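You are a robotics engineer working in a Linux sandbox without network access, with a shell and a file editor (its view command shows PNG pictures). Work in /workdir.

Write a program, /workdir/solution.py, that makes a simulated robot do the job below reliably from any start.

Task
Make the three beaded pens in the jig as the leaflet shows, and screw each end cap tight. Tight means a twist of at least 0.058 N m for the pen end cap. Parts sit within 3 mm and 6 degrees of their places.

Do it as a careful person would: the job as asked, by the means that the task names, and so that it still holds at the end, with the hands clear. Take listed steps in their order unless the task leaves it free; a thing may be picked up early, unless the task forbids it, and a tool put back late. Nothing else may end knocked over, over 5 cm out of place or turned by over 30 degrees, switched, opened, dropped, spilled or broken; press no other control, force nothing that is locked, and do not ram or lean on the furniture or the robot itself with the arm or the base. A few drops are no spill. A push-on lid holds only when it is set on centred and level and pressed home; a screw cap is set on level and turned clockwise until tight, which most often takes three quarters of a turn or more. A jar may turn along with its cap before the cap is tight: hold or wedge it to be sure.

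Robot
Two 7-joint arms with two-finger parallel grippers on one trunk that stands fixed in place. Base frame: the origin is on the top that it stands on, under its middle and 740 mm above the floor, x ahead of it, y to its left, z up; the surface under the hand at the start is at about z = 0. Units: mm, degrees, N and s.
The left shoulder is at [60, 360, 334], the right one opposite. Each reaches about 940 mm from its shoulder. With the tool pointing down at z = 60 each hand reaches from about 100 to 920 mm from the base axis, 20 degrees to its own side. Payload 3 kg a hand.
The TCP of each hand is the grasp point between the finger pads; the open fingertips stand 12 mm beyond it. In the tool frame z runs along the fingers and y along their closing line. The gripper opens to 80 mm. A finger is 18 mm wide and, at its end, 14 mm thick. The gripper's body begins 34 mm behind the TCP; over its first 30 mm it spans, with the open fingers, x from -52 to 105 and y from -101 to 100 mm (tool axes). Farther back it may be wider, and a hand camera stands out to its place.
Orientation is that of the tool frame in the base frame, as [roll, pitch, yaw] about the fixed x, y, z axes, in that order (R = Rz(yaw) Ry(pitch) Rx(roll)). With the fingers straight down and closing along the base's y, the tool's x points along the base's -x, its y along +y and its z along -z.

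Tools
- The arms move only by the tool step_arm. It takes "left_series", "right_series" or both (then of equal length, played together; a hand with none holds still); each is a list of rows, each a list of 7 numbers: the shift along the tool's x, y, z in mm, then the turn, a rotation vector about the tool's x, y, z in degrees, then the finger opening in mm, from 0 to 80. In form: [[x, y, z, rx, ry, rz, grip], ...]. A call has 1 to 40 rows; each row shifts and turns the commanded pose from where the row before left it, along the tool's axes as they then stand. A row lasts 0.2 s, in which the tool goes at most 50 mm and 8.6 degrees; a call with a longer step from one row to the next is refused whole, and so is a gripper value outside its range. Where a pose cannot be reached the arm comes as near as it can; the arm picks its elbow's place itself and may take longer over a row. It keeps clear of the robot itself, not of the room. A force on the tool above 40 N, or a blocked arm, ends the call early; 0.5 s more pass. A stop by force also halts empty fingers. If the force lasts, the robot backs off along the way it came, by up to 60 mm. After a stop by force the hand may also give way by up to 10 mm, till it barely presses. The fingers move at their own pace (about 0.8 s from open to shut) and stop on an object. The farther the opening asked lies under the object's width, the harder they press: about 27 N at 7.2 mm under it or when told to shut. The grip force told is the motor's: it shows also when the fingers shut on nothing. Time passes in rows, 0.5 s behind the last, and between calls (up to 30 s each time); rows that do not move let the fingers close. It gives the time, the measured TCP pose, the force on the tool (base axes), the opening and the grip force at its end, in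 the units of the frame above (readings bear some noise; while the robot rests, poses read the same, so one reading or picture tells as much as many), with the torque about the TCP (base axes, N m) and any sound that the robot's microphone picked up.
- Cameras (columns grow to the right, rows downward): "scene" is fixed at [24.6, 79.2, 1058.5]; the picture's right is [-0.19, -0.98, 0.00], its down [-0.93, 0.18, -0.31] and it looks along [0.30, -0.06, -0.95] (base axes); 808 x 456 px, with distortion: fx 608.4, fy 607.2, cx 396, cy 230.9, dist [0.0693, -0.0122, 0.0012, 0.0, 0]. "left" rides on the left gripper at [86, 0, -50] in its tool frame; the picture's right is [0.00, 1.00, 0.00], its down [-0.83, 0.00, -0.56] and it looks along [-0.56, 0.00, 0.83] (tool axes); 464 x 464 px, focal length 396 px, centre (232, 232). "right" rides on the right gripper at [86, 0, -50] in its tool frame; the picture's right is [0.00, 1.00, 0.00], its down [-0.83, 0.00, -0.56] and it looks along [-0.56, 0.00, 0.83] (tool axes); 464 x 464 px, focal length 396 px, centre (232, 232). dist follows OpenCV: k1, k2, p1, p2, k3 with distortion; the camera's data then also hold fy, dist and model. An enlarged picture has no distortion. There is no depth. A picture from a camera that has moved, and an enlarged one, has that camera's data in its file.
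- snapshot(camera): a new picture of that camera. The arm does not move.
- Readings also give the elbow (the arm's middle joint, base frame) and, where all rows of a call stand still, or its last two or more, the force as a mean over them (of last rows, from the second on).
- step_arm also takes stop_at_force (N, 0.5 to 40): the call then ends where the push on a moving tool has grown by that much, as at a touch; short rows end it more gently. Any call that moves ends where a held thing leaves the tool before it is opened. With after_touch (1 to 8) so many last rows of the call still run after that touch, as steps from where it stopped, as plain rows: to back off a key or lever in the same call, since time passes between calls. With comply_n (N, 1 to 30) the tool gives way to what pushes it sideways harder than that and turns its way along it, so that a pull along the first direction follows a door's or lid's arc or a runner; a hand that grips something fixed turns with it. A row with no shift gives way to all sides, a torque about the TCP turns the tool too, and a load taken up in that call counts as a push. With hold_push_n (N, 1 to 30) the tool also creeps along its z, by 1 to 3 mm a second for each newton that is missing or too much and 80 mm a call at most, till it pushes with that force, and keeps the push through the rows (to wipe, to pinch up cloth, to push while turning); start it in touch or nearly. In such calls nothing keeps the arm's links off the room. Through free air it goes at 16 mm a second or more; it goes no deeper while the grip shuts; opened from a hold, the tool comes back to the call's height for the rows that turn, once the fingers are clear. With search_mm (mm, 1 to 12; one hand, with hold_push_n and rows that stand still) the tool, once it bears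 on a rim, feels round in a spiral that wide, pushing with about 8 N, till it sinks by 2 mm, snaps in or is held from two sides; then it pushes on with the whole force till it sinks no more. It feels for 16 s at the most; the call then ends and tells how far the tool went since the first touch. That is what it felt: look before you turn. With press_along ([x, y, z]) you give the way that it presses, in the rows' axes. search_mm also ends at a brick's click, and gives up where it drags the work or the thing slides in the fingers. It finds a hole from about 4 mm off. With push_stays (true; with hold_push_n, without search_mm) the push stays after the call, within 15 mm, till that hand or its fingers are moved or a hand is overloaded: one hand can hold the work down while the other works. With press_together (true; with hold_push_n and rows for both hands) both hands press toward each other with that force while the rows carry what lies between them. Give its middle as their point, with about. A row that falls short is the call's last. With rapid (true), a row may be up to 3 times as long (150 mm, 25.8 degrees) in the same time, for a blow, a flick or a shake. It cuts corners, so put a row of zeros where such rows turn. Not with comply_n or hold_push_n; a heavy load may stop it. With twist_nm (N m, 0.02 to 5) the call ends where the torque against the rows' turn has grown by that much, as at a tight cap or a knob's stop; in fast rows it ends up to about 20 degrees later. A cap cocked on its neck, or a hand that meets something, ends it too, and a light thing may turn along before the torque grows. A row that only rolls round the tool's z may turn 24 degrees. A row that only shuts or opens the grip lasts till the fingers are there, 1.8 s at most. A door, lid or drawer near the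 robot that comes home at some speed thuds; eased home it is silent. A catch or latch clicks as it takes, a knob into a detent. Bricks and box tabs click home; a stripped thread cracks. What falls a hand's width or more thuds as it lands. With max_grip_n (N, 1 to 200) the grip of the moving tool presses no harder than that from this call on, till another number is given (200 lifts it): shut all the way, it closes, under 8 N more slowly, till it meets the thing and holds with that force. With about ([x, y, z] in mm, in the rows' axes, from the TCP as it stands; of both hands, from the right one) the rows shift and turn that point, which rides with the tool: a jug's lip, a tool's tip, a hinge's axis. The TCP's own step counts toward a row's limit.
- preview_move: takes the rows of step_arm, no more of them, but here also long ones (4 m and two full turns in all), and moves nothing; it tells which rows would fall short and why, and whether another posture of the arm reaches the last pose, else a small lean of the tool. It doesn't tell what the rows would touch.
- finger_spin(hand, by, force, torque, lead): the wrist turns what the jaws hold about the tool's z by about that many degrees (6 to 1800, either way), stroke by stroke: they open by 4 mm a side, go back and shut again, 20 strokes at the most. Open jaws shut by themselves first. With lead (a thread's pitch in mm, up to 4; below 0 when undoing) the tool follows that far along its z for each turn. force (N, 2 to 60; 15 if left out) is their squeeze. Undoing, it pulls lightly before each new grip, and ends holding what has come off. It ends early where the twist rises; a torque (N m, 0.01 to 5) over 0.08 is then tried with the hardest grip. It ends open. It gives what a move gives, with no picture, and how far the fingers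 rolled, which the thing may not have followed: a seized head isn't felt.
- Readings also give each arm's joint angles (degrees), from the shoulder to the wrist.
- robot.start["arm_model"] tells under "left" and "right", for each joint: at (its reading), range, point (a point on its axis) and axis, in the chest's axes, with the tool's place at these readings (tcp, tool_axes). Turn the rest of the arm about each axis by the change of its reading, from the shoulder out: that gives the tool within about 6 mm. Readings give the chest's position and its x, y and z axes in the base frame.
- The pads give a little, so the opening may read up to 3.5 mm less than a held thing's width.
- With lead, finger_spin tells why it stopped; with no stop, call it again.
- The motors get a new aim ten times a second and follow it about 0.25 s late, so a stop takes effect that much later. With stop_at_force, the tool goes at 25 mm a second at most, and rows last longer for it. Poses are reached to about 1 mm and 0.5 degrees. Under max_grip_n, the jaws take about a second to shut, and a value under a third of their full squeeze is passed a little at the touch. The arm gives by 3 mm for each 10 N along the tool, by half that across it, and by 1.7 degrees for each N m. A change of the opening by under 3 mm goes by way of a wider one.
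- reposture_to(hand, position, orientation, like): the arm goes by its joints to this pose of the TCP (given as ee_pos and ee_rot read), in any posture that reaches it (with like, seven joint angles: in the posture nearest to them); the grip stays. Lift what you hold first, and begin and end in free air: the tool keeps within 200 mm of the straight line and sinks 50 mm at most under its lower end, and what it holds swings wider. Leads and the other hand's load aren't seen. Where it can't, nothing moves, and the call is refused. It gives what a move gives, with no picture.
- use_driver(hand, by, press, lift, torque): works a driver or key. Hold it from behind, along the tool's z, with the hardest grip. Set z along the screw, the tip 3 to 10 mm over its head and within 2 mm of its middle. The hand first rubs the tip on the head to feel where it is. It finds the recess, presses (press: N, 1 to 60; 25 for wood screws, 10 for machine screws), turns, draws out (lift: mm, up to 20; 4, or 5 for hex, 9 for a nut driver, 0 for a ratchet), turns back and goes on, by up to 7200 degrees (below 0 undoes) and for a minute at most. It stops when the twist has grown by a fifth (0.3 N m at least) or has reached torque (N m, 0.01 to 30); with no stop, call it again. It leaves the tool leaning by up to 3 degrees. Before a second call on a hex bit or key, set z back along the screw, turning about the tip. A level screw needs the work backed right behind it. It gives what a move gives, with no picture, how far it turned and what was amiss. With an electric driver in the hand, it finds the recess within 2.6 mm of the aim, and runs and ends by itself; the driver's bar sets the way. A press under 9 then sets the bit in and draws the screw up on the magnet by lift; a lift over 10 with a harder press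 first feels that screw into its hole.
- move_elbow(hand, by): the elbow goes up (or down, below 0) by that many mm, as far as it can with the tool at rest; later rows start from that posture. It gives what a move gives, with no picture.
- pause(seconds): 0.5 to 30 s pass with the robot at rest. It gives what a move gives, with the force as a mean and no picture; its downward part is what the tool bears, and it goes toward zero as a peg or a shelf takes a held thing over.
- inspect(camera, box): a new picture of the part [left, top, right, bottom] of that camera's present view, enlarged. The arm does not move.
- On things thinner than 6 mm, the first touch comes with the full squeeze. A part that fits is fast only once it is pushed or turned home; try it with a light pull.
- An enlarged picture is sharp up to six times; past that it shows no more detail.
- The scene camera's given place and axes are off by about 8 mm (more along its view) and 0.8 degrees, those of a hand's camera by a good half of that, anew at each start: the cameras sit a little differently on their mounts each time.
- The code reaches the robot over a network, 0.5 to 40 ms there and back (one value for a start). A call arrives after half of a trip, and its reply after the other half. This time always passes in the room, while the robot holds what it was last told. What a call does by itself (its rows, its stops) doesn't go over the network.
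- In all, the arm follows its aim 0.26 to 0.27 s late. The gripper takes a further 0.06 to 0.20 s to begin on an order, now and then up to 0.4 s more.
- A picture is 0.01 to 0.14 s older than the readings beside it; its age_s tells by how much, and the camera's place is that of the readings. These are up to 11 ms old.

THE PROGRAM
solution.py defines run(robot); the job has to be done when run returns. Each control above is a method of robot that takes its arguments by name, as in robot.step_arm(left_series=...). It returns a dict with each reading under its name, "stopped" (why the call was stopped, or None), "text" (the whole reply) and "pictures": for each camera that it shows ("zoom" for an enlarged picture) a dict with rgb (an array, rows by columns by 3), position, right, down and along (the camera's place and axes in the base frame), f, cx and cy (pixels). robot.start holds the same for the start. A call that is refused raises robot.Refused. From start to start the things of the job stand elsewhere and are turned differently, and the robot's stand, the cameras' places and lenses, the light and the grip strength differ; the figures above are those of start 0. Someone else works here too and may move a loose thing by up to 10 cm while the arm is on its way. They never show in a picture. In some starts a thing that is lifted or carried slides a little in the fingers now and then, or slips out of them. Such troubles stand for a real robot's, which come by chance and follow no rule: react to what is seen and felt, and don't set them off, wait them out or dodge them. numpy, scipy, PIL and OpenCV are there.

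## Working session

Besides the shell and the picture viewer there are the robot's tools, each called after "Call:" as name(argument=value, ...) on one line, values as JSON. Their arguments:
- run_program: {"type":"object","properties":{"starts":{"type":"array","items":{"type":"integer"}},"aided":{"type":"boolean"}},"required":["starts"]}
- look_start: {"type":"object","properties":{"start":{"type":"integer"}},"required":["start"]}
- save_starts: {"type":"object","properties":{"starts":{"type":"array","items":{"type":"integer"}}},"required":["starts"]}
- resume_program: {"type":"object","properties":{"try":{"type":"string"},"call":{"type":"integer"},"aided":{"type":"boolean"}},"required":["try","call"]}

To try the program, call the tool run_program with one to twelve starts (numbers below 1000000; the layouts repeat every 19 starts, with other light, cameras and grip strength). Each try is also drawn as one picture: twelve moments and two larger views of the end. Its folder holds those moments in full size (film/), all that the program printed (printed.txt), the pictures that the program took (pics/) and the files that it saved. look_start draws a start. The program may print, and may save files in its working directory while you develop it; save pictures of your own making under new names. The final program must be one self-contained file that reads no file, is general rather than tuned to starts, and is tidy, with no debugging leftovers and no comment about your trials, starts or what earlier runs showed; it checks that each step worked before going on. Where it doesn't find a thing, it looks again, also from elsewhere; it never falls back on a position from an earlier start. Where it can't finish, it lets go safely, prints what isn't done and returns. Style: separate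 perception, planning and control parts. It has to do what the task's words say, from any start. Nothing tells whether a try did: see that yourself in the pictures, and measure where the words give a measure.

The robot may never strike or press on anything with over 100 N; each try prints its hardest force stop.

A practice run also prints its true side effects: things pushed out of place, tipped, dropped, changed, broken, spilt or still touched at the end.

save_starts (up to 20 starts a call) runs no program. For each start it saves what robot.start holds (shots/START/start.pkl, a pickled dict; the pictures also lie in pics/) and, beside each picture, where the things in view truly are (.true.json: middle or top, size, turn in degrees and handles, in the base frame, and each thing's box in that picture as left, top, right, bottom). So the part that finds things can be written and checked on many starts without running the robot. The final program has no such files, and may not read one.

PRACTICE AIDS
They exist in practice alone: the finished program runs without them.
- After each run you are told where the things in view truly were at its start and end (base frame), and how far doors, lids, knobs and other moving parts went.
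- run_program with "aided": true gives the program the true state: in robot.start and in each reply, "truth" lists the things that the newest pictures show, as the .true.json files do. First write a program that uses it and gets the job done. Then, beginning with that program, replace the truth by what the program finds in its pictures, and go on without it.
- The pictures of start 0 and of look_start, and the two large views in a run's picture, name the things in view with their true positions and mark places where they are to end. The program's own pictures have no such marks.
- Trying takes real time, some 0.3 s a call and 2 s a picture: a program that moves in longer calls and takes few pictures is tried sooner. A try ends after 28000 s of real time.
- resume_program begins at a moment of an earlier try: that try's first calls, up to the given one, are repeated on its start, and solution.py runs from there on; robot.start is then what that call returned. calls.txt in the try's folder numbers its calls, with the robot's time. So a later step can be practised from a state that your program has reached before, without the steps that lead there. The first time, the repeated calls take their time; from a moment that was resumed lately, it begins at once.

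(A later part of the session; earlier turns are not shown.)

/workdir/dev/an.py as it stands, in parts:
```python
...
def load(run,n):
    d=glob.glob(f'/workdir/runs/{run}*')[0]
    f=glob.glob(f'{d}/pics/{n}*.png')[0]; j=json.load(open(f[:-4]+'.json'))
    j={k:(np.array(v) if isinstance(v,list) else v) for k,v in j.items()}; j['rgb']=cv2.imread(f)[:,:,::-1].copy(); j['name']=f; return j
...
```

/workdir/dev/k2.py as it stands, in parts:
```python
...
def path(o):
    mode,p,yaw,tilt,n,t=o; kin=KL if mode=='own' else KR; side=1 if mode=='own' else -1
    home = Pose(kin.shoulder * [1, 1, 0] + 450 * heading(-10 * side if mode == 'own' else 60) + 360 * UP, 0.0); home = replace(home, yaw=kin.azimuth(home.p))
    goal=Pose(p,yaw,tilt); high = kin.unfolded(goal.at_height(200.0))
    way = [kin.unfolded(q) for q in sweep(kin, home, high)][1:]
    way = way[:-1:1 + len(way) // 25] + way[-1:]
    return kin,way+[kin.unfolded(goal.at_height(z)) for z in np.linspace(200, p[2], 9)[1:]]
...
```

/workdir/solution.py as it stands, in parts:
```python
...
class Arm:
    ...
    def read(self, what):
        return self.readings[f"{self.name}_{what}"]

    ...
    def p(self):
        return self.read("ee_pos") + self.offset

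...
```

Call:
run_program(starts=[176,177,178,179,182,183,184,185,186,187,188])

```text
start 176: the program ran to its end; ended at 1865 s after 1323 calls; force stops 0; side effects: none; picture: runs/040_start176/film.png
truly, at the start (base frame, mm): pen beading jig middle [335.0, 10.0, 24.0], turned -90.0 degrees; pink pen barrel middle [380.0, -225.0, 77.0], turned -90.0 degrees; round green bead middle [248.0, -27.0, 7.0], turned 118.0 degrees; daisy bead middle [238.0, 286.0, 19.0], turned -65.0 degrees; round pink bead middle [182.0, -54.0, 7.0], turned -166.0 degrees; teal pen barrel middle [380.0, -285.0, 77.0], turned -90.0 degrees; round orange bead middle [206.0, 38.0, 7.0], turned 170.0 degrees; wooden barrel bead middle [214.0, 209.0, 11.0], turned -97.0 degrees; round blue bead middle [413.0, 91.0, 7.0], turned 40.0 degrees; black pen barrel middle [380.0, -165.0, 77.0], turned -90.0 degrees; round red bead middle [266.0, 194.0, 15.0], turned 92.0 degrees; gold lantern bead middle [312.0, 185.0, 19.0], turned 146.0 degrees; round purple bead middle [195.0, 116.0, 7.0], turned -87.0 degrees; pen end cap middle [255.0, 10.0, 8.0], turned 58.0 degrees; pen end cap middle [353.0, -365.0, 8.0], turned 111.0 degrees; pen end cap middle [491.0, -317.0, 8.0], turned -68.0 degrees
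truly, at the end (base frame, mm): pen beading jig middle [340.0, 40.0, 24.0], turned -90.0 degrees; pink pen barrel middle [348.0, 100.0, 81.0], turned 34.0 degrees; round green bead middle [348.0, 100.0, 99.0], turned 59.0 degrees; daisy bead middle [348.0, 99.0, 118.0], turned -90.0 degrees; round pink bead middle [348.0, 99.0, 136.0], turned -105.0 degrees; teal pen barrel middle [348.0, 40.0, 81.0], turned 30.0 degrees; round orange bead middle [347.0, 40.0, 99.0], turned 125.0 degrees; wooden barrel bead middle [348.0, 40.0, 118.0], turned -154.0 degrees; round blue bead middle [347.0, 40.0, 136.0], turned -38.0 degrees; black pen barrel middle [348.0, -20.0, 81.0], turned -29.0 degrees; round red bead middle [347.0, -20.0, 99.0], turned 40.0 degrees; gold lantern bead middle [348.0, -19.0, 118.0], turned 92.0 degrees; round purple bead middle [348.0, -19.0, 136.0], turned -145.0 degrees; pen end cap middle [348.0, 40.0, 151.0], turned -19.0 degrees; pen end cap middle [348.0, -20.0, 151.0], turned 152.0 degrees; pen end cap middle [348.0, 100.0, 151.0], turned -24.0 degrees
The three pens are made and their caps are tight.

start 177: the program ran to its end; ended at 2105 s after 1525 calls; force stops 0; side effects: none; picture: runs/040_start177/film.png
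truly, at the start (base frame, mm): pen beading jig middle [335.0, -40.0, 24.0], turned -90.0 degrees; pink pen barrel middle [380.0, -275.0, 77.0], turned -90.0 degrees; round green bead middle [477.0, 289.0, 7.0], turned -118.0 degrees; daisy bead middle [224.0, 118.0, 19.0], turned -169.0 degrees; round pink bead middle [407.0, -74.0, 7.0], turned 145.0 degrees; teal pen barrel middle [380.0, -335.0, 77.0], turned -90.0 degrees; round orange bead middle [401.0, 226.0, 15.0], turned -115.0 degrees; wooden barrel bead middle [303.0, 238.0, 19.0], turned -29.0 degrees; round blue bead middle [403.0, 11.0, 7.0], turned -125.0 degrees; black pen barrel middle [380.0, -215.0, 77.0], turned -90.0 degrees; round red bead middle [223.0, 310.0, 15.0], turned -69.0 degrees; gold lantern bead middle [306.0, 369.0, 11.0], turned 83.0 degrees; round purple bead middle [237.0, -8.0, 7.0], turned 86.0 degrees; pen end cap middle [332.0, -238.0, 16.0], turned 143.0 degrees; pen end cap middle [202.0, -314.0, 8.0], turned 88.0 degrees; pen end cap middle [456.0, -402.0, 8.0], turned -7.0 degrees
truly, at the end (base frame, mm): pen beading jig middle [335.0, -40.0, 24.0], turned -90.0 degrees; pink pen barrel middle [343.0, 20.0, 81.0], turned 30.0 degrees; round green bead middle [343.0, 21.0, 99.0], turned 176.0 degrees; daisy bead middle [343.0, 21.0, 118.0], turned 90.0 degrees; round pink bead middle [343.0, 21.0, 136.0], turned 85.0 degrees; teal pen barrel middle [343.0, -40.0, 81.0], turned 30.0 degrees; round orange bead middle [343.0, -39.0, 99.0], turned -175.0 degrees; wooden barrel bead middle [344.0, -39.0, 118.0], turned -91.0 degrees; round blue bead middle [344.0, -39.0, 136.0], turned -69.0 degrees; black pen barrel middle [343.0, -100.0, 81.0], turned 34.0 degrees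; round red bead middle [344.0, -101.0, 99.0], turned -130.0 degrees; gold lantern bead middle [343.0, -101.0, 118.0], turned 42.0 degrees; round purple bead middle [343.0, -101.0, 136.0], turned 143.0 degrees; pen end cap middle [343.0, 21.0, 151.0], turned -179.0 degrees; pen end cap middle [343.0, -101.0, 151.0], turned 132.0 degrees; pen end cap middle [343.0, -40.0, 151.0], turned 35.0 degrees
gold lantern bead: it is no longer where it was seen
The three pens are made and their caps are tight.

start 178: the program ran to its end; ended at 2145 s after 1471 calls; force stops 0; side effects: none; picture: runs/040_start178/film.png
truly, at the start (base frame, mm): pen beading jig middle [285.0, -90.0, 24.0], turned -90.0 degrees; pink pen barrel middle [330.0, -325.0, 77.0], turned -90.0 degrees; round pink bead middle [200.0, -150.0, 7.0], turned -52.0 degrees; teal pen barrel middle [330.0, -385.0, 77.0], turned -90.0 degrees; round orange bead middle [372.0, -31.0, 7.0], turned -7.0 degrees; wooden barrel bead middle [148.0, -26.0, 11.0], turned -167.0 degrees; black pen barrel middle [330.0, -265.0, 77.0], turned -90.0 degrees; round red bead middle [164.0, 91.0, 7.0], turned -12.0 degrees; gold lantern bead middle [325.0, 97.0, 19.0], turned -67.0 degrees; round purple bead middle [426.0, 180.0, 7.0], turned 66.0 degrees; pen end cap middle [128.0, -168.0, 8.0], turned -104.0 degrees; pen end cap middle [193.0, -294.0, 16.0], turned 171.0 degrees; pen end cap middle [502.0, -370.0, 8.0], turned -58.0 degrees; beaded pen leaflet middle [504.0, -84.0, 133.0], turned -87.0 degrees; pen barrel board middle [285.0, -325.0, 19.0], turned -90.0 degrees
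truly, at the end (base frame, mm): pen beading jig middle [285.0, -90.0, 24.0], turned -90.0 degrees; pink pen barrel middle [294.0, -30.0, 81.0], turned -30.0 degrees; round green bead middle [294.0, -30.0, 99.0], turned -124.0 degrees; daisy bead middle [294.0, -30.0, 118.0], turned 88.0 degrees; round pink bead middle [294.0, -30.0, 136.0], turned 3.0 degrees; teal pen barrel middle [293.0, -90.0, 81.0], turned 30.0 degrees; round orange bead middle [292.0, -90.0, 99.0], turned -113.0 degrees; wooden barrel bead middle [292.0, -89.0, 118.0], turned 142.0 degrees; round blue bead middle [293.0, -89.0, 136.0], turned 13.0 degrees; black pen barrel middle [293.0, -150.0, 81.0], turned -29.0 degrees; round red bead middle [293.0, -150.0, 99.0], turned 2.0 degrees; gold lantern bead middle [293.0, -150.0, 118.0], turned -46.0 degrees; round purple bead middle [293.0, -150.0, 136.0], turned 6.0 degrees; pen end cap middle [293.0, -150.0, 151.0], turned 163.0 degrees; pen end cap middle [294.0, -30.0, 151.0], turned -147.0 degrees; pen end cap middle [293.0, -89.0, 151.0], turned -20.0 degrees
green round bead: it slipped out of the fingers
chrome end cap: it is not seen on its pen
The three pens are made and their caps are tight.

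start 179: the program ran to its end; ended at 2051 s after 1389 calls; force stops 0; side effects: none; picture: runs/040_start179/film.png
truly, at the start (base frame, mm): pen beading jig middle [281.0, -36.0, 24.0], turned 98.0 degrees; pink pen barrel middle [380.0, -275.0, 77.0], turned -90.0 degrees; round green bead middle [296.0, 101.0, 15.0], turned 18.0 degrees; daisy bead middle [247.0, 69.0, 11.0], turned -83.0 degrees; round pink bead middle [378.0, -61.0, 7.0], turned -71.0 degrees; teal pen barrel middle [380.0, -335.0, 77.0], turned -90.0 degrees; round orange bead middle [220.0, 170.0, 7.0], turned -130.0 degrees; wooden barrel bead middle [219.0, 329.0, 11.0], turned -3.0 degrees; round blue bead middle [397.0, 379.0, 8.0], turned 7.0 degrees; black pen barrel middle [380.0, -215.0, 77.0], turned -90.0 degrees; round red bead middle [199.0, 46.0, 7.0], turned -155.0 degrees; gold lantern bead middle [329.0, 395.0, 11.0], turned 2.0 degrees; round purple bead middle [191.0, -31.0, 7.0], turned -22.0 degrees; pen end cap middle [362.0, -120.0, 8.0], turned -72.0 degrees; pen end cap middle [191.0, -281.0, 8.0], turned -152.0 degrees; pen end cap middle [324.0, -351.0, 16.0], turned 16.0 degrees
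truly, at the end (base frame, mm): pen beading jig middle [281.0, -36.0, 24.0], turned 98.0 degrees; pink pen barrel middle [281.0, -96.0, 81.0], turned 37.0 degrees; round green bead middle [282.0, -96.0, 99.0], turned -39.0 degrees; daisy bead middle [282.0, -97.0, 118.0], turned -81.0 degrees; round pink bead middle [282.0, -97.0, 136.0], turned 3.0 degrees; teal pen barrel middle [273.0, -37.0, 81.0], turned 38.0 degrees; round orange bead middle [274.0, -38.0, 99.0], turned 170.0 degrees; wooden barrel bead middle [273.0, -37.0, 118.0], turned -67.0 degrees; round blue bead middle [273.0, -37.0, 136.0], turned 157.0 degrees; black pen barrel middle [265.0, 23.0, 81.0], turned 35.0 degrees; round red bead middle [265.0, 23.0, 99.0], turned 171.0 degrees; gold lantern bead middle [266.0, 23.0, 118.0], turned -79.0 degrees; round purple bead middle [266.0, 23.0, 136.0], turned 39.0 degrees; pen end cap middle [281.0, -96.0, 151.0], turned -123.0 degrees; pen end cap middle [265.0, 23.0, 151.0], turned -107.0 degrees; pen end cap middle [273.0, -37.0, 151.0], turned 57.0 degrees
black barrel: it slid in the fingers
The three pens are made and their caps are tight.

start 182: the program ran to its end; ended at 1844 s after 1348 calls; force stops 0; side effects: none; picture: runs/040_start182/film.png
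truly, at the start (base frame, mm): pen beading jig middle [335.0, -40.0, 24.0], turned -90.0 degrees; pink pen barrel middle [380.0, -275.0, 77.0], turned -90.0 degrees; round green bead middle [237.0, 82.0, 7.0], turned 14.0 degrees; daisy bead middle [219.0, 300.0, 11.0], turned -165.0 degrees; round pink bead middle [279.0, 368.0, 7.0], turned -37.0 degrees; teal pen barrel middle [380.0, -335.0, 77.0], turned -90.0 degrees; round orange bead middle [193.0, 240.0, 7.0], turned 79.0 degrees; wooden barrel bead middle [421.0, 146.0, 19.0], turned 61.0 degrees; round blue bead middle [218.0, 151.0, 7.0], turned -159.0 degrees; black pen barrel middle [380.0, -215.0, 77.0], turned -90.0 degrees; round red bead middle [203.0, 24.0, 7.0], turned 159.0 degrees; gold lantern bead middle [181.0, 202.0, 11.0], turned 115.0 degrees; round purple bead middle [361.0, 103.0, 15.0], turned -143.0 degrees; pen end cap middle [243.0, -35.0, 8.0], turned 100.0 degrees; pen end cap middle [311.0, -302.0, 16.0], turned -155.0 degrees; pen end cap middle [507.0, -470.0, 8.0], turned 146.0 degrees
truly, at the end (base frame, mm): pen beading jig middle [335.0, -40.0, 24.0], turned -90.0 degrees; pink pen barrel middle [343.0, 20.0, 81.0], turned -151.0 degrees; round green bead middle [342.0, 19.0, 99.0], turned 76.0 degrees; daisy bead middle [342.0, 19.0, 118.0], turned -87.0 degrees; round pink bead middle [342.0, 19.0, 136.0], turned 23.0 degrees; teal pen barrel middle [343.0, -40.0, 81.0], turned 30.0 degrees; round orange bead middle [344.0, -40.0, 99.0], turned 19.0 degrees; wooden barrel bead middle [344.0, -41.0, 118.0], turned 111.0 degrees; round blue bead middle [344.0, -40.0, 136.0], turned 139.0 degrees; black pen barrel middle [343.0, -100.0, 81.0], turned -27.0 degrees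; round red bead middle [343.0, -99.0, 99.0], turned 97.0 degrees; gold lantern bead middle [343.0, -101.0, 118.0], turned 43.0 degrees; round purple bead middle [344.0, -101.0, 136.0], turned 153.0 degrees; pen end cap middle [343.0, 19.0, 151.0], turned 139.0 degrees; pen end cap middle [343.0, -40.0, 151.0], turned -113.0 degrees; pen end cap middle [343.0, -100.0, 151.0], turned -178.0 degrees
The three pens are made and their caps are tight.

start 183: the program ran to its end; ended at 1956 s after 1442 calls; force stops 0; side effects: none; picture: runs/040_start183/film.png
truly, at the start (base frame, mm): pen beading jig middle [241.0, 42.0, 24.0], turned 1.0 degrees; pink pen barrel middle [380.0, -225.0, 77.0], turned -90.0 degrees; round green bead middle [332.0, 134.0, 7.0], turned -21.0 degrees; daisy bead middle [451.0, 319.0, 11.0], turned 35.0 degrees; round pink bead middle [249.0, 204.0, 15.0], turned -49.0 degrees; teal pen barrel middle [380.0, -285.0, 77.0], turned -90.0 degrees; round orange bead middle [367.0, 245.0, 15.0], turned 163.0 degrees; wooden barrel bead middle [261.0, 287.0, 19.0], turned -97.0 degrees; round blue bead middle [306.0, 376.0, 15.0], turned -22.0 degrees; black pen barrel middle [380.0, -165.0, 77.0], turned -90.0 degrees; round red bead middle [383.0, 67.0, 7.0], turned -76.0 degrees; gold lantern bead middle [390.0, 109.0, 11.0], turned -87.0 degrees; round purple bead middle [261.0, 402.0, 7.0], turned -161.0 degrees; pen end cap middle [364.0, -42.0, 8.0], turned 85.0 degrees; pen end cap middle [247.0, -217.0, 16.0], turned 104.0 degrees; pen end cap middle [145.0, -183.0, 8.0], turned -73.0 degrees
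truly, at the end (base frame, mm): pen beading jig middle [241.0, 42.0, 24.0], turned 1.0 degrees; pink pen barrel middle [181.0, 49.0, 81.0], turned 1.0 degrees; round green bead middle [180.0, 48.0, 99.0], turned -102.0 degrees; daisy bead middle [181.0, 49.0, 118.0], turned 180.0 degrees; round pink bead middle [180.0, 49.0, 136.0], turned 35.0 degrees; teal pen barrel middle [241.0, 50.0, 81.0], turned 1.0 degrees; round orange bead middle [241.0, 51.0, 99.0], turned 111.0 degrees; wooden barrel bead middle [242.0, 51.0, 118.0], turned -156.0 degrees; round blue bead middle [241.0, 51.0, 136.0], turned 40.0 degrees; black pen barrel middle [301.0, 50.0, 81.0], turned 3.0 degrees; round red bead middle [300.0, 50.0, 99.0], turned -28.0 degrees; gold lantern bead middle [301.0, 50.0, 118.0], turned -45.0 degrees; round purple bead middle [301.0, 50.0, 136.0], turned -105.0 degrees; pen end cap middle [181.0, 49.0, 151.0], turned 113.0 degrees; pen end cap middle [241.0, 51.0, 151.0], turned 143.0 degrees; pen end cap middle [301.0, 50.0, 151.0], turned -47.0 degrees
The three pens are made and their caps are tight.

start 184: the program ran to its end; ended at 2380 s after 1752 calls; force stops 0; side effects: none; picture: runs/040_start184/film.png
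truly, at the start (base frame, mm): pen beading jig middle [335.0, -90.0, 24.0], turned -90.0 degrees; pink pen barrel middle [380.0, -325.0, 77.0], turned -90.0 degrees; round green bead middle [315.0, 326.0, 7.0], turned -66.0 degrees; daisy bead middle [253.0, -17.0, 11.0], turned 14.0 degrees; round pink bead middle [454.0, 235.0, 8.0], turned 144.0 degrees; teal pen barrel middle [380.0, -385.0, 77.0], turned -90.0 degrees; round orange bead middle [201.0, 307.0, 7.0], turned 85.0 degrees; wooden barrel bead middle [376.0, 196.0, 19.0], turned -141.0 degrees; round blue bead middle [401.0, 100.0, 15.0], turned 107.0 degrees; black pen barrel middle [380.0, -265.0, 77.0], turned -90.0 degrees; round red bead middle [205.0, 87.0, 7.0], turned 98.0 degrees; gold lantern bead middle [382.0, 305.0, 11.0], turned 9.0 degrees; round purple bead middle [330.0, 195.0, 21.0], turned -110.0 degrees; pen end cap middle [176.0, -164.0, 8.0], turned -38.0 degrees; pen end cap middle [126.0, -254.0, 8.0], turned -171.0 degrees; pen end cap middle [323.0, -397.0, 16.0], turned 39.0 degrees
truly, at the end (base frame, mm): pen beading jig middle [335.0, -90.0, 24.0], turned -90.0 degrees; pink pen barrel middle [343.0, -30.0, 81.0], turned 32.0 degrees; round green bead middle [343.0, -30.0, 99.0], turned -127.0 degrees; daisy bead middle [343.0, -29.0, 118.0], turned 88.0 degrees; round pink bead middle [343.0, -29.0, 136.0], turned 84.0 degrees; teal pen barrel middle [344.0, -90.0, 81.0], turned 30.0 degrees; round orange bead middle [343.0, -90.0, 99.0], turned 23.0 degrees; wooden barrel bead middle [345.0, -90.0, 118.0], turned 157.0 degrees; round blue bead middle [345.0, -90.0, 136.0], turned 165.0 degrees; black pen barrel middle [343.0, -150.0, 81.0], turned 30.0 degrees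; round red bead middle [343.0, -150.0, 99.0], turned 41.0 degrees; gold lantern bead middle [342.0, -150.0, 118.0], turned -41.0 degrees; round purple bead middle [342.0, -150.0, 136.0], turned 100.0 degrees; pen end cap middle [343.0, -29.0, 151.0], turned 3.0 degrees; pen end cap middle [344.0, -90.0, 151.0], turned -155.0 degrees; pen end cap middle [343.0, -149.0, 151.0], turned 89.0 degrees
black barrel: it slid in the fingers
purple round bead: it would not go on
chrome end cap: it is no longer where it was seen
chrome end cap: no way to grip it was found
The three pens are made and their caps are tight.

start 185: the program ran to its end; ended at 2059 s after 1407 calls; force stops 0; side effects: none; picture: runs/040_start185/film.png
truly, at the start (base frame, mm): pen beading jig middle [307.0, -77.0, 24.0], turned -174.0 degrees; pink pen barrel middle [380.0, -275.0, 77.0], turned -90.0 degrees; round green bead middle [491.0, 202.0, 7.0], turned 54.0 degrees; daisy bead middle [296.0, 354.0, 11.0], turned -63.0 degrees; round pink bead middle [210.0, 35.0, 7.0], turned 169.0 degrees; teal pen barrel middle [380.0, -335.0, 77.0], turned -90.0 degrees; round orange bead middle [311.0, 263.0, 15.0], turned 77.0 degrees; wooden barrel bead middle [251.0, 30.0, 11.0], turned 131.0 degrees; round blue bead middle [207.0, 344.0, 7.0], turned 115.0 degrees; black pen barrel middle [380.0, -215.0, 77.0], turned -90.0 degrees; round red bead middle [337.0, 30.0, 8.0], turned -33.0 degrees; gold lantern bead middle [382.0, 356.0, 11.0], turned -27.0 degrees; round purple bead middle [220.0, 234.0, 7.0], turned -136.0 degrees; pen end cap middle [318.0, -316.0, 16.0], turned -64.0 degrees; pen end cap middle [308.0, -412.0, 8.0], turned -172.0 degrees;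 beaded pen leaflet middle [573.0, -53.0, 133.0], turned -84.0 degrees
truly, at the end (base frame, mm): pen beading jig middle [307.0, -77.0, 24.0], turned -175.0 degrees; pink pen barrel middle [367.0, -79.0, 81.0], turned 6.0 degrees; round green bead middle [367.0, -80.0, 99.0], turned -5.0 degrees; daisy bead middle [367.0, -79.0, 118.0], turned 5.0 degrees; round pink bead middle [368.0, -79.0, 136.0], turned -139.0 degrees; teal pen barrel middle [308.0, -85.0, 81.0], turned 6.0 degrees; round orange bead middle [308.0, -86.0, 99.0], turned 18.0 degrees; wooden barrel bead middle [308.0, -84.0, 118.0], turned 71.0 degrees; round blue bead middle [307.0, -84.0, 136.0], turned 57.0 degrees; black pen barrel middle [248.0, -91.0, 81.0], turned 6.0 degrees; round red bead middle [247.0, -91.0, 99.0], turned 52.0 degrees; gold lantern bead middle [247.0, -90.0, 118.0], turned -86.0 degrees; round purple bead middle [247.0, -90.0, 136.0], turned 162.0 degrees; pen end cap middle [367.0, -79.0, 151.0], turned 26.0 degrees; pen end cap middle [308.0, -85.0, 151.0], turned -26.0 degrees; pen end cap middle [248.0, -90.0, 151.0], turned -104.0 degrees
The three pens are made and their caps are tight.

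start 186: the program ran to its end; ended at 1806 s after 1314 calls; force stops 0; side effects: none; picture: runs/040_start186/film.png
truly, at the start (base frame, mm): pen beading jig middle [335.0, 60.0, 24.0], turned -90.0 degrees; pink pen barrel middle [380.0, -175.0, 77.0], turned -90.0 degrees; round green bead middle [282.0, 320.0, 15.0], turned -104.0 degrees; daisy bead middle [346.0, 225.0, 19.0], turned -99.0 degrees; round pink bead middle [334.0, 182.0, 7.0], turned -13.0 degrees; teal pen barrel middle [380.0, -235.0, 77.0], turned -90.0 degrees; round orange bead middle [244.0, 343.0, 15.0], turned -45.0 degrees; wooden barrel bead middle [446.0, 427.0, 11.0], turned -46.0 degrees; round blue bead middle [207.0, 469.0, 7.0], turned 84.0 degrees; black pen barrel middle [380.0, -115.0, 77.0], turned -90.0 degrees; round red bead middle [377.0, 471.0, 7.0], turned -141.0 degrees; gold lantern bead middle [415.0, 105.0, 11.0], turned -115.0 degrees; round purple bead middle [252.0, 90.0, 7.0], turned -19.0 degrees; pen end cap middle [176.0, -50.0, 8.0], turned 18.0 degrees; pen end cap middle [211.0, -237.0, 8.0], turned -104.0 degrees; pen end cap middle [157.0, -256.0, 8.0], turned 10.0 degrees
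truly, at the end (base frame, mm): pen beading jig middle [335.0, 60.0, 24.0], turned -90.0 degrees; pink pen barrel middle [343.0, 120.0, 81.0], turned -29.0 degrees; round green bead middle [344.0, 120.0, 99.0], turned -164.0 degrees; daisy bead middle [343.0, 120.0, 118.0], turned -91.0 degrees; round pink bead middle [343.0, 120.0, 136.0], turned 44.0 degrees; teal pen barrel middle [343.0, 60.0, 81.0], turned 29.0 degrees; round orange bead middle [343.0, 61.0, 99.0], turned -105.0 degrees; wooden barrel bead middle [343.0, 61.0, 118.0], turned -107.0 degrees; round blue bead middle [343.0, 62.0, 136.0], turned 9.0 degrees; black pen barrel middle [343.0, 0.0, 81.0], turned 152.0 degrees; round red bead middle [342.0, 0.0, 99.0], turned 156.0 degrees; gold lantern bead middle [343.0, 0.0, 118.0], turned -47.0 degrees; round purple bead middle [343.0, 0.0, 136.0], turned 23.0 degrees; pen end cap middle [344.0, 120.0, 151.0], turned -44.0 degrees; pen end cap middle [343.0, 61.0, 151.0], turned -61.0 degrees; pen end cap middle [343.0, 0.0, 151.0], turned 80.0 degrees
The three pens are made and their caps are tight.

start 187: the program ran to its end; ended at 2092 s after 1486 calls; force stops 0; side effects: none; picture: runs/040_start187/film.png
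truly, at the start (base frame, mm): pen beading jig middle [335.0, -140.0, 24.0], turned -90.0 degrees; pink pen barrel middle [380.0, -375.0, 77.0], turned -90.0 degrees; round green bead middle [184.0, -110.0, 7.0], turned 154.0 degrees; daisy bead middle [206.0, 210.0, 11.0], turned -73.0 degrees; round pink bead middle [383.0, 19.0, 15.0], turned -172.0 degrees; teal pen barrel middle [380.0, -435.0, 77.0], turned -90.0 degrees; round orange bead middle [199.0, 50.0, 7.0], turned -75.0 degrees; wooden barrel bead middle [220.0, 6.0, 11.0], turned 31.0 degrees; round blue bead middle [241.0, 174.0, 15.0], turned -170.0 degrees; black pen barrel middle [380.0, -315.0, 77.0], turned -90.0 degrees; round red bead middle [224.0, -170.0, 7.0], turned -115.0 degrees; gold lantern bead middle [458.0, 175.0, 11.0], turned 70.0 degrees; round purple bead middle [362.0, 196.0, 15.0], turned 36.0 degrees; pen end cap middle [201.0, -298.0, 6.0], turned -89.0 degrees; pen end cap middle [247.0, -417.0, 16.0], turned -41.0 degrees; pen end cap middle [278.0, -467.0, 16.0], turned -54.0 degrees
truly, at the end (base frame, mm): pen beading jig middle [335.0, -140.0, 24.0], turned -90.0 degrees; pink pen barrel middle [343.0, -80.0, 81.0], turned 29.0 degrees; round green bead middle [342.0, -80.0, 99.0], turned -145.0 degrees; daisy bead middle [343.0, -79.0, 118.0], turned -89.0 degrees; round pink bead middle [343.0, -79.0, 136.0], turned -112.0 degrees; teal pen barrel middle [343.0, -140.0, 81.0], turned 90.0 degrees; round orange bead middle [344.0, -141.0, 99.0], turned -140.0 degrees; wooden barrel bead middle [343.0, -140.0, 118.0], turned -37.0 degrees; round blue bead middle [344.0, -140.0, 136.0], turned 127.0 degrees; black pen barrel middle [343.0, -200.0, 81.0], turned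 -30.0 degrees; round red bead middle [343.0, -200.0, 99.0], turned -59.0 degrees; gold lantern bead middle [343.0, -199.0, 118.0], turned -2.0 degrees; round purple bead middle [343.0, -199.0, 136.0], turned -24.0 degrees; pen end cap middle [343.0, -199.0, 151.0], turned 45.0 degrees; pen end cap middle [343.0, -79.0, 151.0], turned -1.0 degrees; pen end cap middle [343.0, -140.0, 151.0], turned -29.0 degrees
teal barrel: the arm was stopped on its way
teal barrel: the fingers met something
The three pens are made and their caps are tight.

start 188: the program ran to its end; ended at 2006 s after 1379 calls; force stops 0; side effects: none; picture: runs/040_start188/film.png
truly, at the start (base frame, mm): pen beading jig middle [335.0, -90.0, 24.0], turned -90.0 degrees; pink pen barrel middle [380.0, -325.0, 77.0], turned -90.0 degrees; round green bead middle [192.0, -35.0, 7.0], turned -33.0 degrees; daisy bead middle [260.0, 303.0, 11.0], turned 172.0 degrees; round pink bead middle [413.0, 5.0, 8.0], turned -131.0 degrees; teal pen barrel middle [380.0, -385.0, 77.0], turned -90.0 degrees; round orange bead middle [462.0, 200.0, 8.0], turned -45.0 degrees; wooden barrel bead middle [368.0, 320.0, 11.0], turned 95.0 degrees; round blue bead middle [252.0, -68.0, 7.0], turned 151.0 degrees; black pen barrel middle [380.0, -265.0, 77.0], turned -90.0 degrees; round red bead middle [231.0, -11.0, 7.0], turned 133.0 degrees; gold lantern bead middle [300.0, 220.0, 19.0], turned 61.0 degrees; round purple bead middle [225.0, 143.0, 7.0], turned 114.0 degrees; pen end cap middle [330.0, -244.0, 16.0], turned -15.0 degrees; pen end cap middle [192.0, -374.0, 8.0], turned 93.0 degrees; pen end cap middle [293.0, -545.0, 8.0], turned -110.0 degrees
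truly, at the end (base frame, mm): pen beading jig middle [335.0, -90.0, 24.0], turned -90.0 degrees; pink pen barrel middle [343.0, -30.0, 81.0], turned 28.0 degrees; round green bead middle [343.0, -30.0, 99.0], turned -93.0 degrees; daisy bead middle [344.0, -30.0, 118.0], turned 91.0 degrees; round pink bead middle [344.0, -30.0, 136.0], turned 37.0 degrees; teal pen barrel middle [343.0, -90.0, 81.0], turned 30.0 degrees; round orange bead middle [343.0, -90.0, 99.0], turned 166.0 degrees; wooden barrel bead middle [342.0, -90.0, 118.0], turned 29.0 degrees; round blue bead middle [343.0, -89.0, 136.0], turned 88.0 degrees; black pen barrel middle [342.0, -149.0, 81.0], turned -30.0 degrees; round red bead middle [341.0, -149.0, 99.0], turned -167.0 degrees; gold lantern bead middle [342.0, -148.0, 118.0], turned 1.0 degrees; round purple bead middle [342.0, -148.0, 136.0], turned 54.0 degrees; pen end cap middle [344.0, -30.0, 151.0], turned 23.0 degrees; pen end cap middle [342.0, -148.0, 151.0], turned 128.0 degrees; pen end cap middle [343.0, -89.0, 151.0], turned -73.0 degrees
The three pens are made and their caps are tight.
```

```bash
cd /workdir && md5sum solution.py runs/040_start188/solution.py && cp -r src src_040 && cat > tmp/chk040.py <<'EOF'
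import numpy as np
# jig (x, y, yaw); per pen: barrel (x, y, yaw), three beads, cap; yaw of daisy and lantern
D={176:((340,40,-90),[[(348,100,34),(348,100),(348,99),(348,99),(348,100)],[(348,40,30),(347,40),(348,40),(347,40),(348,40)],[(348,-20,-29),(347,-20),(348,-19),(348,-19),(348,-20)]],-90,92),
177:((335,-40,-90),[[(343,20,30),(343,21),(343,21),(343,21),(343,21)],[(343,-40,30),(343,-39),(344,-39),(344,-39),(343,-40)],[(343,-100,34),(344,-101),(343,-101),(343,-101),(343,-101)]],90,42),
178:((285,-90,-90),[[(294,-30,-30),(294,-30),(294,-30),(294,-30),(294,-30)],[(293,-90,30),(292,-90),(292,-89),(293,-89),(293,-89)],[(293,-150,-29),(293,-150),(293,-150),(293,-150),(293,-150)]],88,-46),
179:((281,-36,98),[[(281,-96,37),(282,-96),(282,-97),(282,-97),(281,-96)],[(273,-37,38),(274,-38),(273,-37),(273,-37),(273,-37)],[(265,23,35),(265,23),(266,23),(266,23),(265,23)]],-81,-79),
182:((335,-40,-90),[[(343,20,-151),(342,19),(342,19),(342,19),(343,19)],[(343,-40,30),(344,-40),(344,-41),(344,-40),(343,-40)],[(343,-100,-27),(343,-99),(343,-101),(344,-101),(343,-100)]],-87,43),
183:((241,42,1),[[(181,49,1),(180,48),(181,49),(180,49),(181,49)],[(241,50,1),(241,51),(242,51),(241,51),(241,51)],[(301,50,3),(300,50),(301,50),(301,50),(301,50)]],180,-45),
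184:((335,-90,-90),[[(343,-30,32),(343,-30),(343,-29),(343,-29),(343,-29)],[(344,-90,30),(343,-90),(345,-90),(345,-90),(344,-90)],[(343,-150,30),(343,-150),(342,-150),(342,-150),(343,-149)]],88,-41),
185:((307,-77,-175),[[(367,-79,6),(367,-80),(367,-79),(368,-79),(367,-79)],[(308,-85,6),(308,-86),(308,-84),(307,-84),(308,-85)],[(248,-91,6),(247,-91),(247,-90),(247,-90),(248,-90)]],5,-86),
186:((335,60,-90),[[(343,120,-29),(344,120),(343,120),(343,120),(344,120)],[(343,60,29),(343,61),(343,61),(343,62),(343,61)],[(343,0,152),(342,0),(343,0),(343,0),(343,0)]],-91,-47),
187:((335,-140,-90),[[(343,-80,29),(342,-80),(343,-79),(343,-79),(343,-79)],[(343,-140,90),(344,-141),(343,-140),(344,-140),(343,-140)],[(343,-200,-30),(343,-200),(343,-199),(343,-199),(343,-199)]],-89,-2),
188:((335,-90,-90),[[(343,-30,28),(343,-30),(344,-30),(344,-30),(344,-30)],[(343,-90,30),(343,-90),(342,-90),(343,-89),(343,-89)],[(342,-149,-30),(341,-149),(342,-148),(342,-148),(342,-148)]],91,1)}
w=lambda a,p:(a+p/2)%p-p/2
for n,((x,y,a),pens,d,l) in D.items():
    c,s=np.cos(np.radians(a)),np.sin(np.radians(a))
    off=max(np.hypot(q[0]-(x+c*u-s*8),q[1]-(y+s*u+c*8)) for u,pen in zip((-60,0,60),pens) for q in pen)
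    print(n,'worst offset %.1f mm'%off,'barrels',[w(p[0][2]-a,60) for p in pens],'daisy',w(d-a,180),'lantern',w(l-a,45))
EOF
python3 tmp/chk040.py; grep -nE "open\(|pickle|truth|import os|_say|TODO|debug" solution.py; awk 'length>135' solution.py | wc -l
python3 - <<'EOF'
import glob,json,os,numpy as np
from PIL import Image,ImageDraw
d='/workdir/runs/040_start187/pics/'
ns=sorted(int(os.path.basename(f).split('_')[0]) for f in glob.glob(d+'*_zoom.png'))
ns=[n for n in ns if n>185][:400]
keep=[]
for n in ns:
    j=json.load(open(d+f'{n:03d}_zoom.json'))
    if j['position'][1]<-260 and j['position'][2]<330 and n<520: keep.append(n)
print(keep)
keep=keep[:28]
out=Image.new('RGB',(1540,220*((len(keep)+6)//7)))
for i,n in enumerate(keep):
    t=Image.open(d+f'{n:03d}_zoom.png').convert('RGB').rotate(180).resize((220,220)); ImageDraw.Draw(t).text((3,3),str(n),fill='yellow'); out.paste(t,(220*(i%7),220*(i//7)))
out.save('/workdir/tmp/a.png')
EOF
```

```text
f9bfe33c2802a4d5a3bf5d275d512f7c  solution.py
f9bfe33c2802a4d5a3bf5d275d512f7c  runs/040_start188/solution.py
176 worst offset 1.0 mm barrels [4.0, 0.0, 1.0] daisy 0.0 lantern 2.0
177 worst offset 1.4 mm barrels [0.0, 0.0, 4.0] daisy 0.0 lantern -3.0
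178 worst offset 1.4 mm barrels [0.0, 0.0, 1.0] daisy -2.0 lantern -1.0
179 worst offset 1.5 mm barrels [-1.0, 0.0, -3.0] daisy 1.0 lantern 3.0
182 worst offset 1.4 mm barrels [-1.0, 0.0, 3.0] daisy 3.0 lantern -2.0
183 worst offset 1.5 mm barrels [0.0, 0.0, 2.0] daisy -1.0 lantern -1.0
184 worst offset 2.0 mm barrels [2.0, 0.0, 0.0] daisy -2.0 lantern 4.0
185 worst offset 1.2 mm barrels [1.0, 1.0, 1.0] daisy 0.0 lantern -1.0
186 worst offset 2.0 mm barrels [1.0, -1.0, 2.0] daisy -1.0 lantern -2.0
187 worst offset 1.4 mm barrels [-1.0, 0.0, 0.0] daisy 1.0 lantern -2.0
188 worst offset 2.2 mm barrels [-2.0, 0.0, 0.0] daisy 1.0 lantern 1.0
892:    def is_open(self, place):
2050:            return scene.is_open(place) and all(np.linalg.norm((place - other)[:2]) > 9 for other in known)
0
[191, 202, 235, 238, 247, 261, 265, 274, 286, 289, 299, 312, 344, 347, 356, 369, 372, 380, 394, 397]
```

View /workdir/runs/040_start187/film.png

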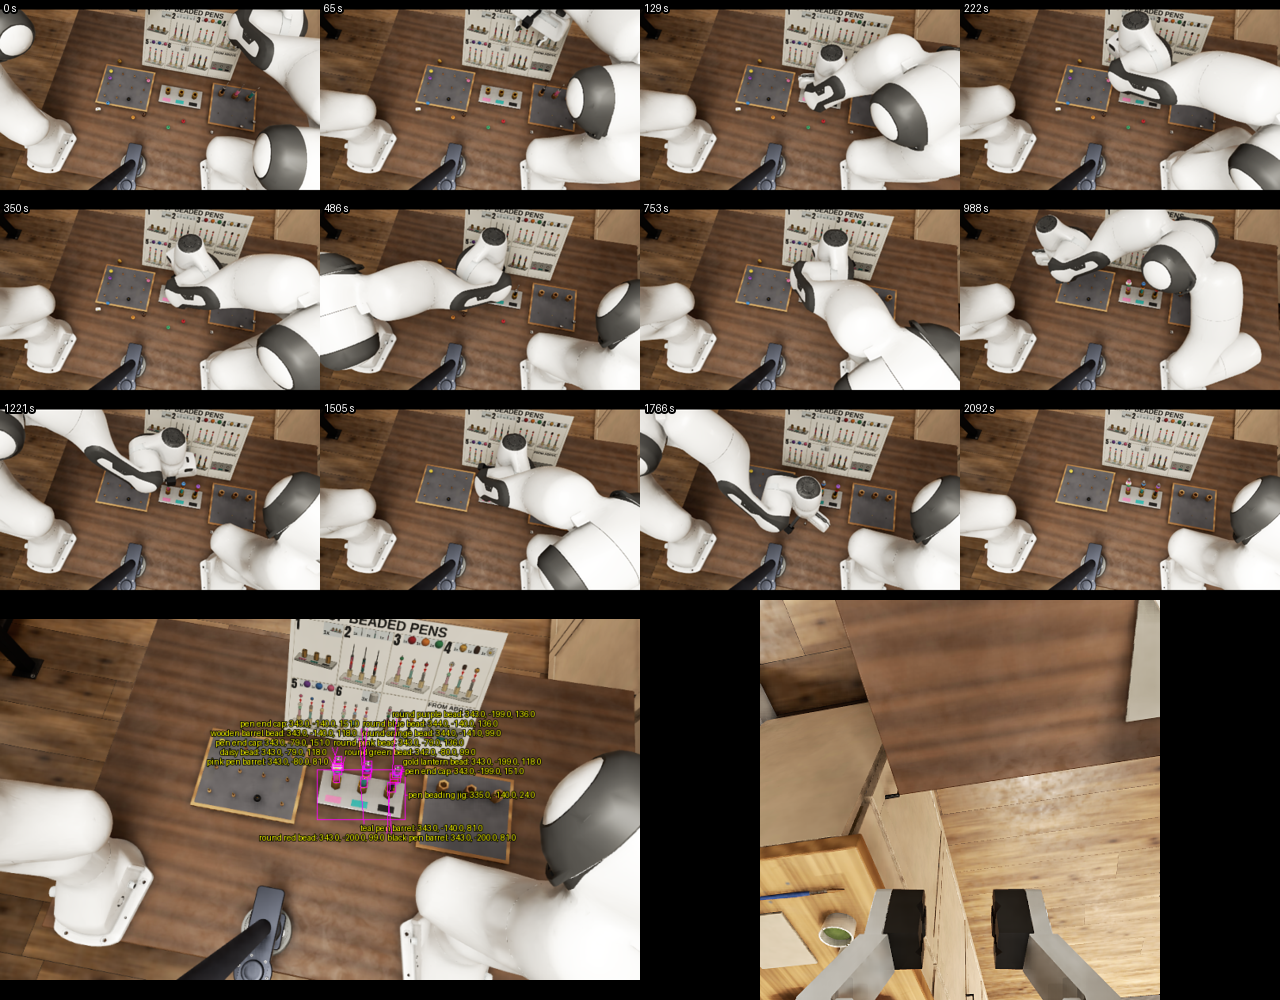

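View /workdir/tmp/a.png

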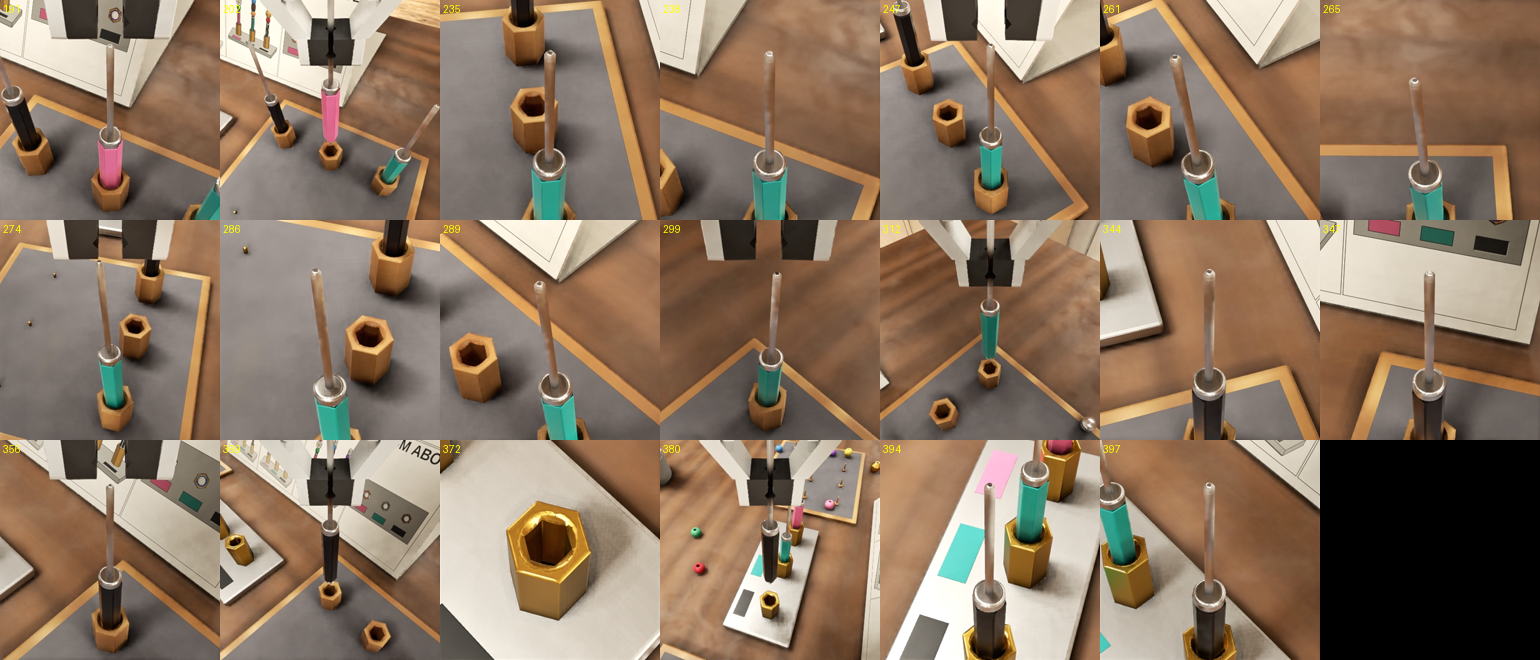

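```bash
cd /workdir; md5sum solution.py; wc -l solution.py; python3 -c "import ast;ast.parse(open('solution.py').read());print('parses')"
```

```text
f9bfe33c2802a4d5a3bf5d275d512f7c  solution.py
2614 solution.py
parses
```

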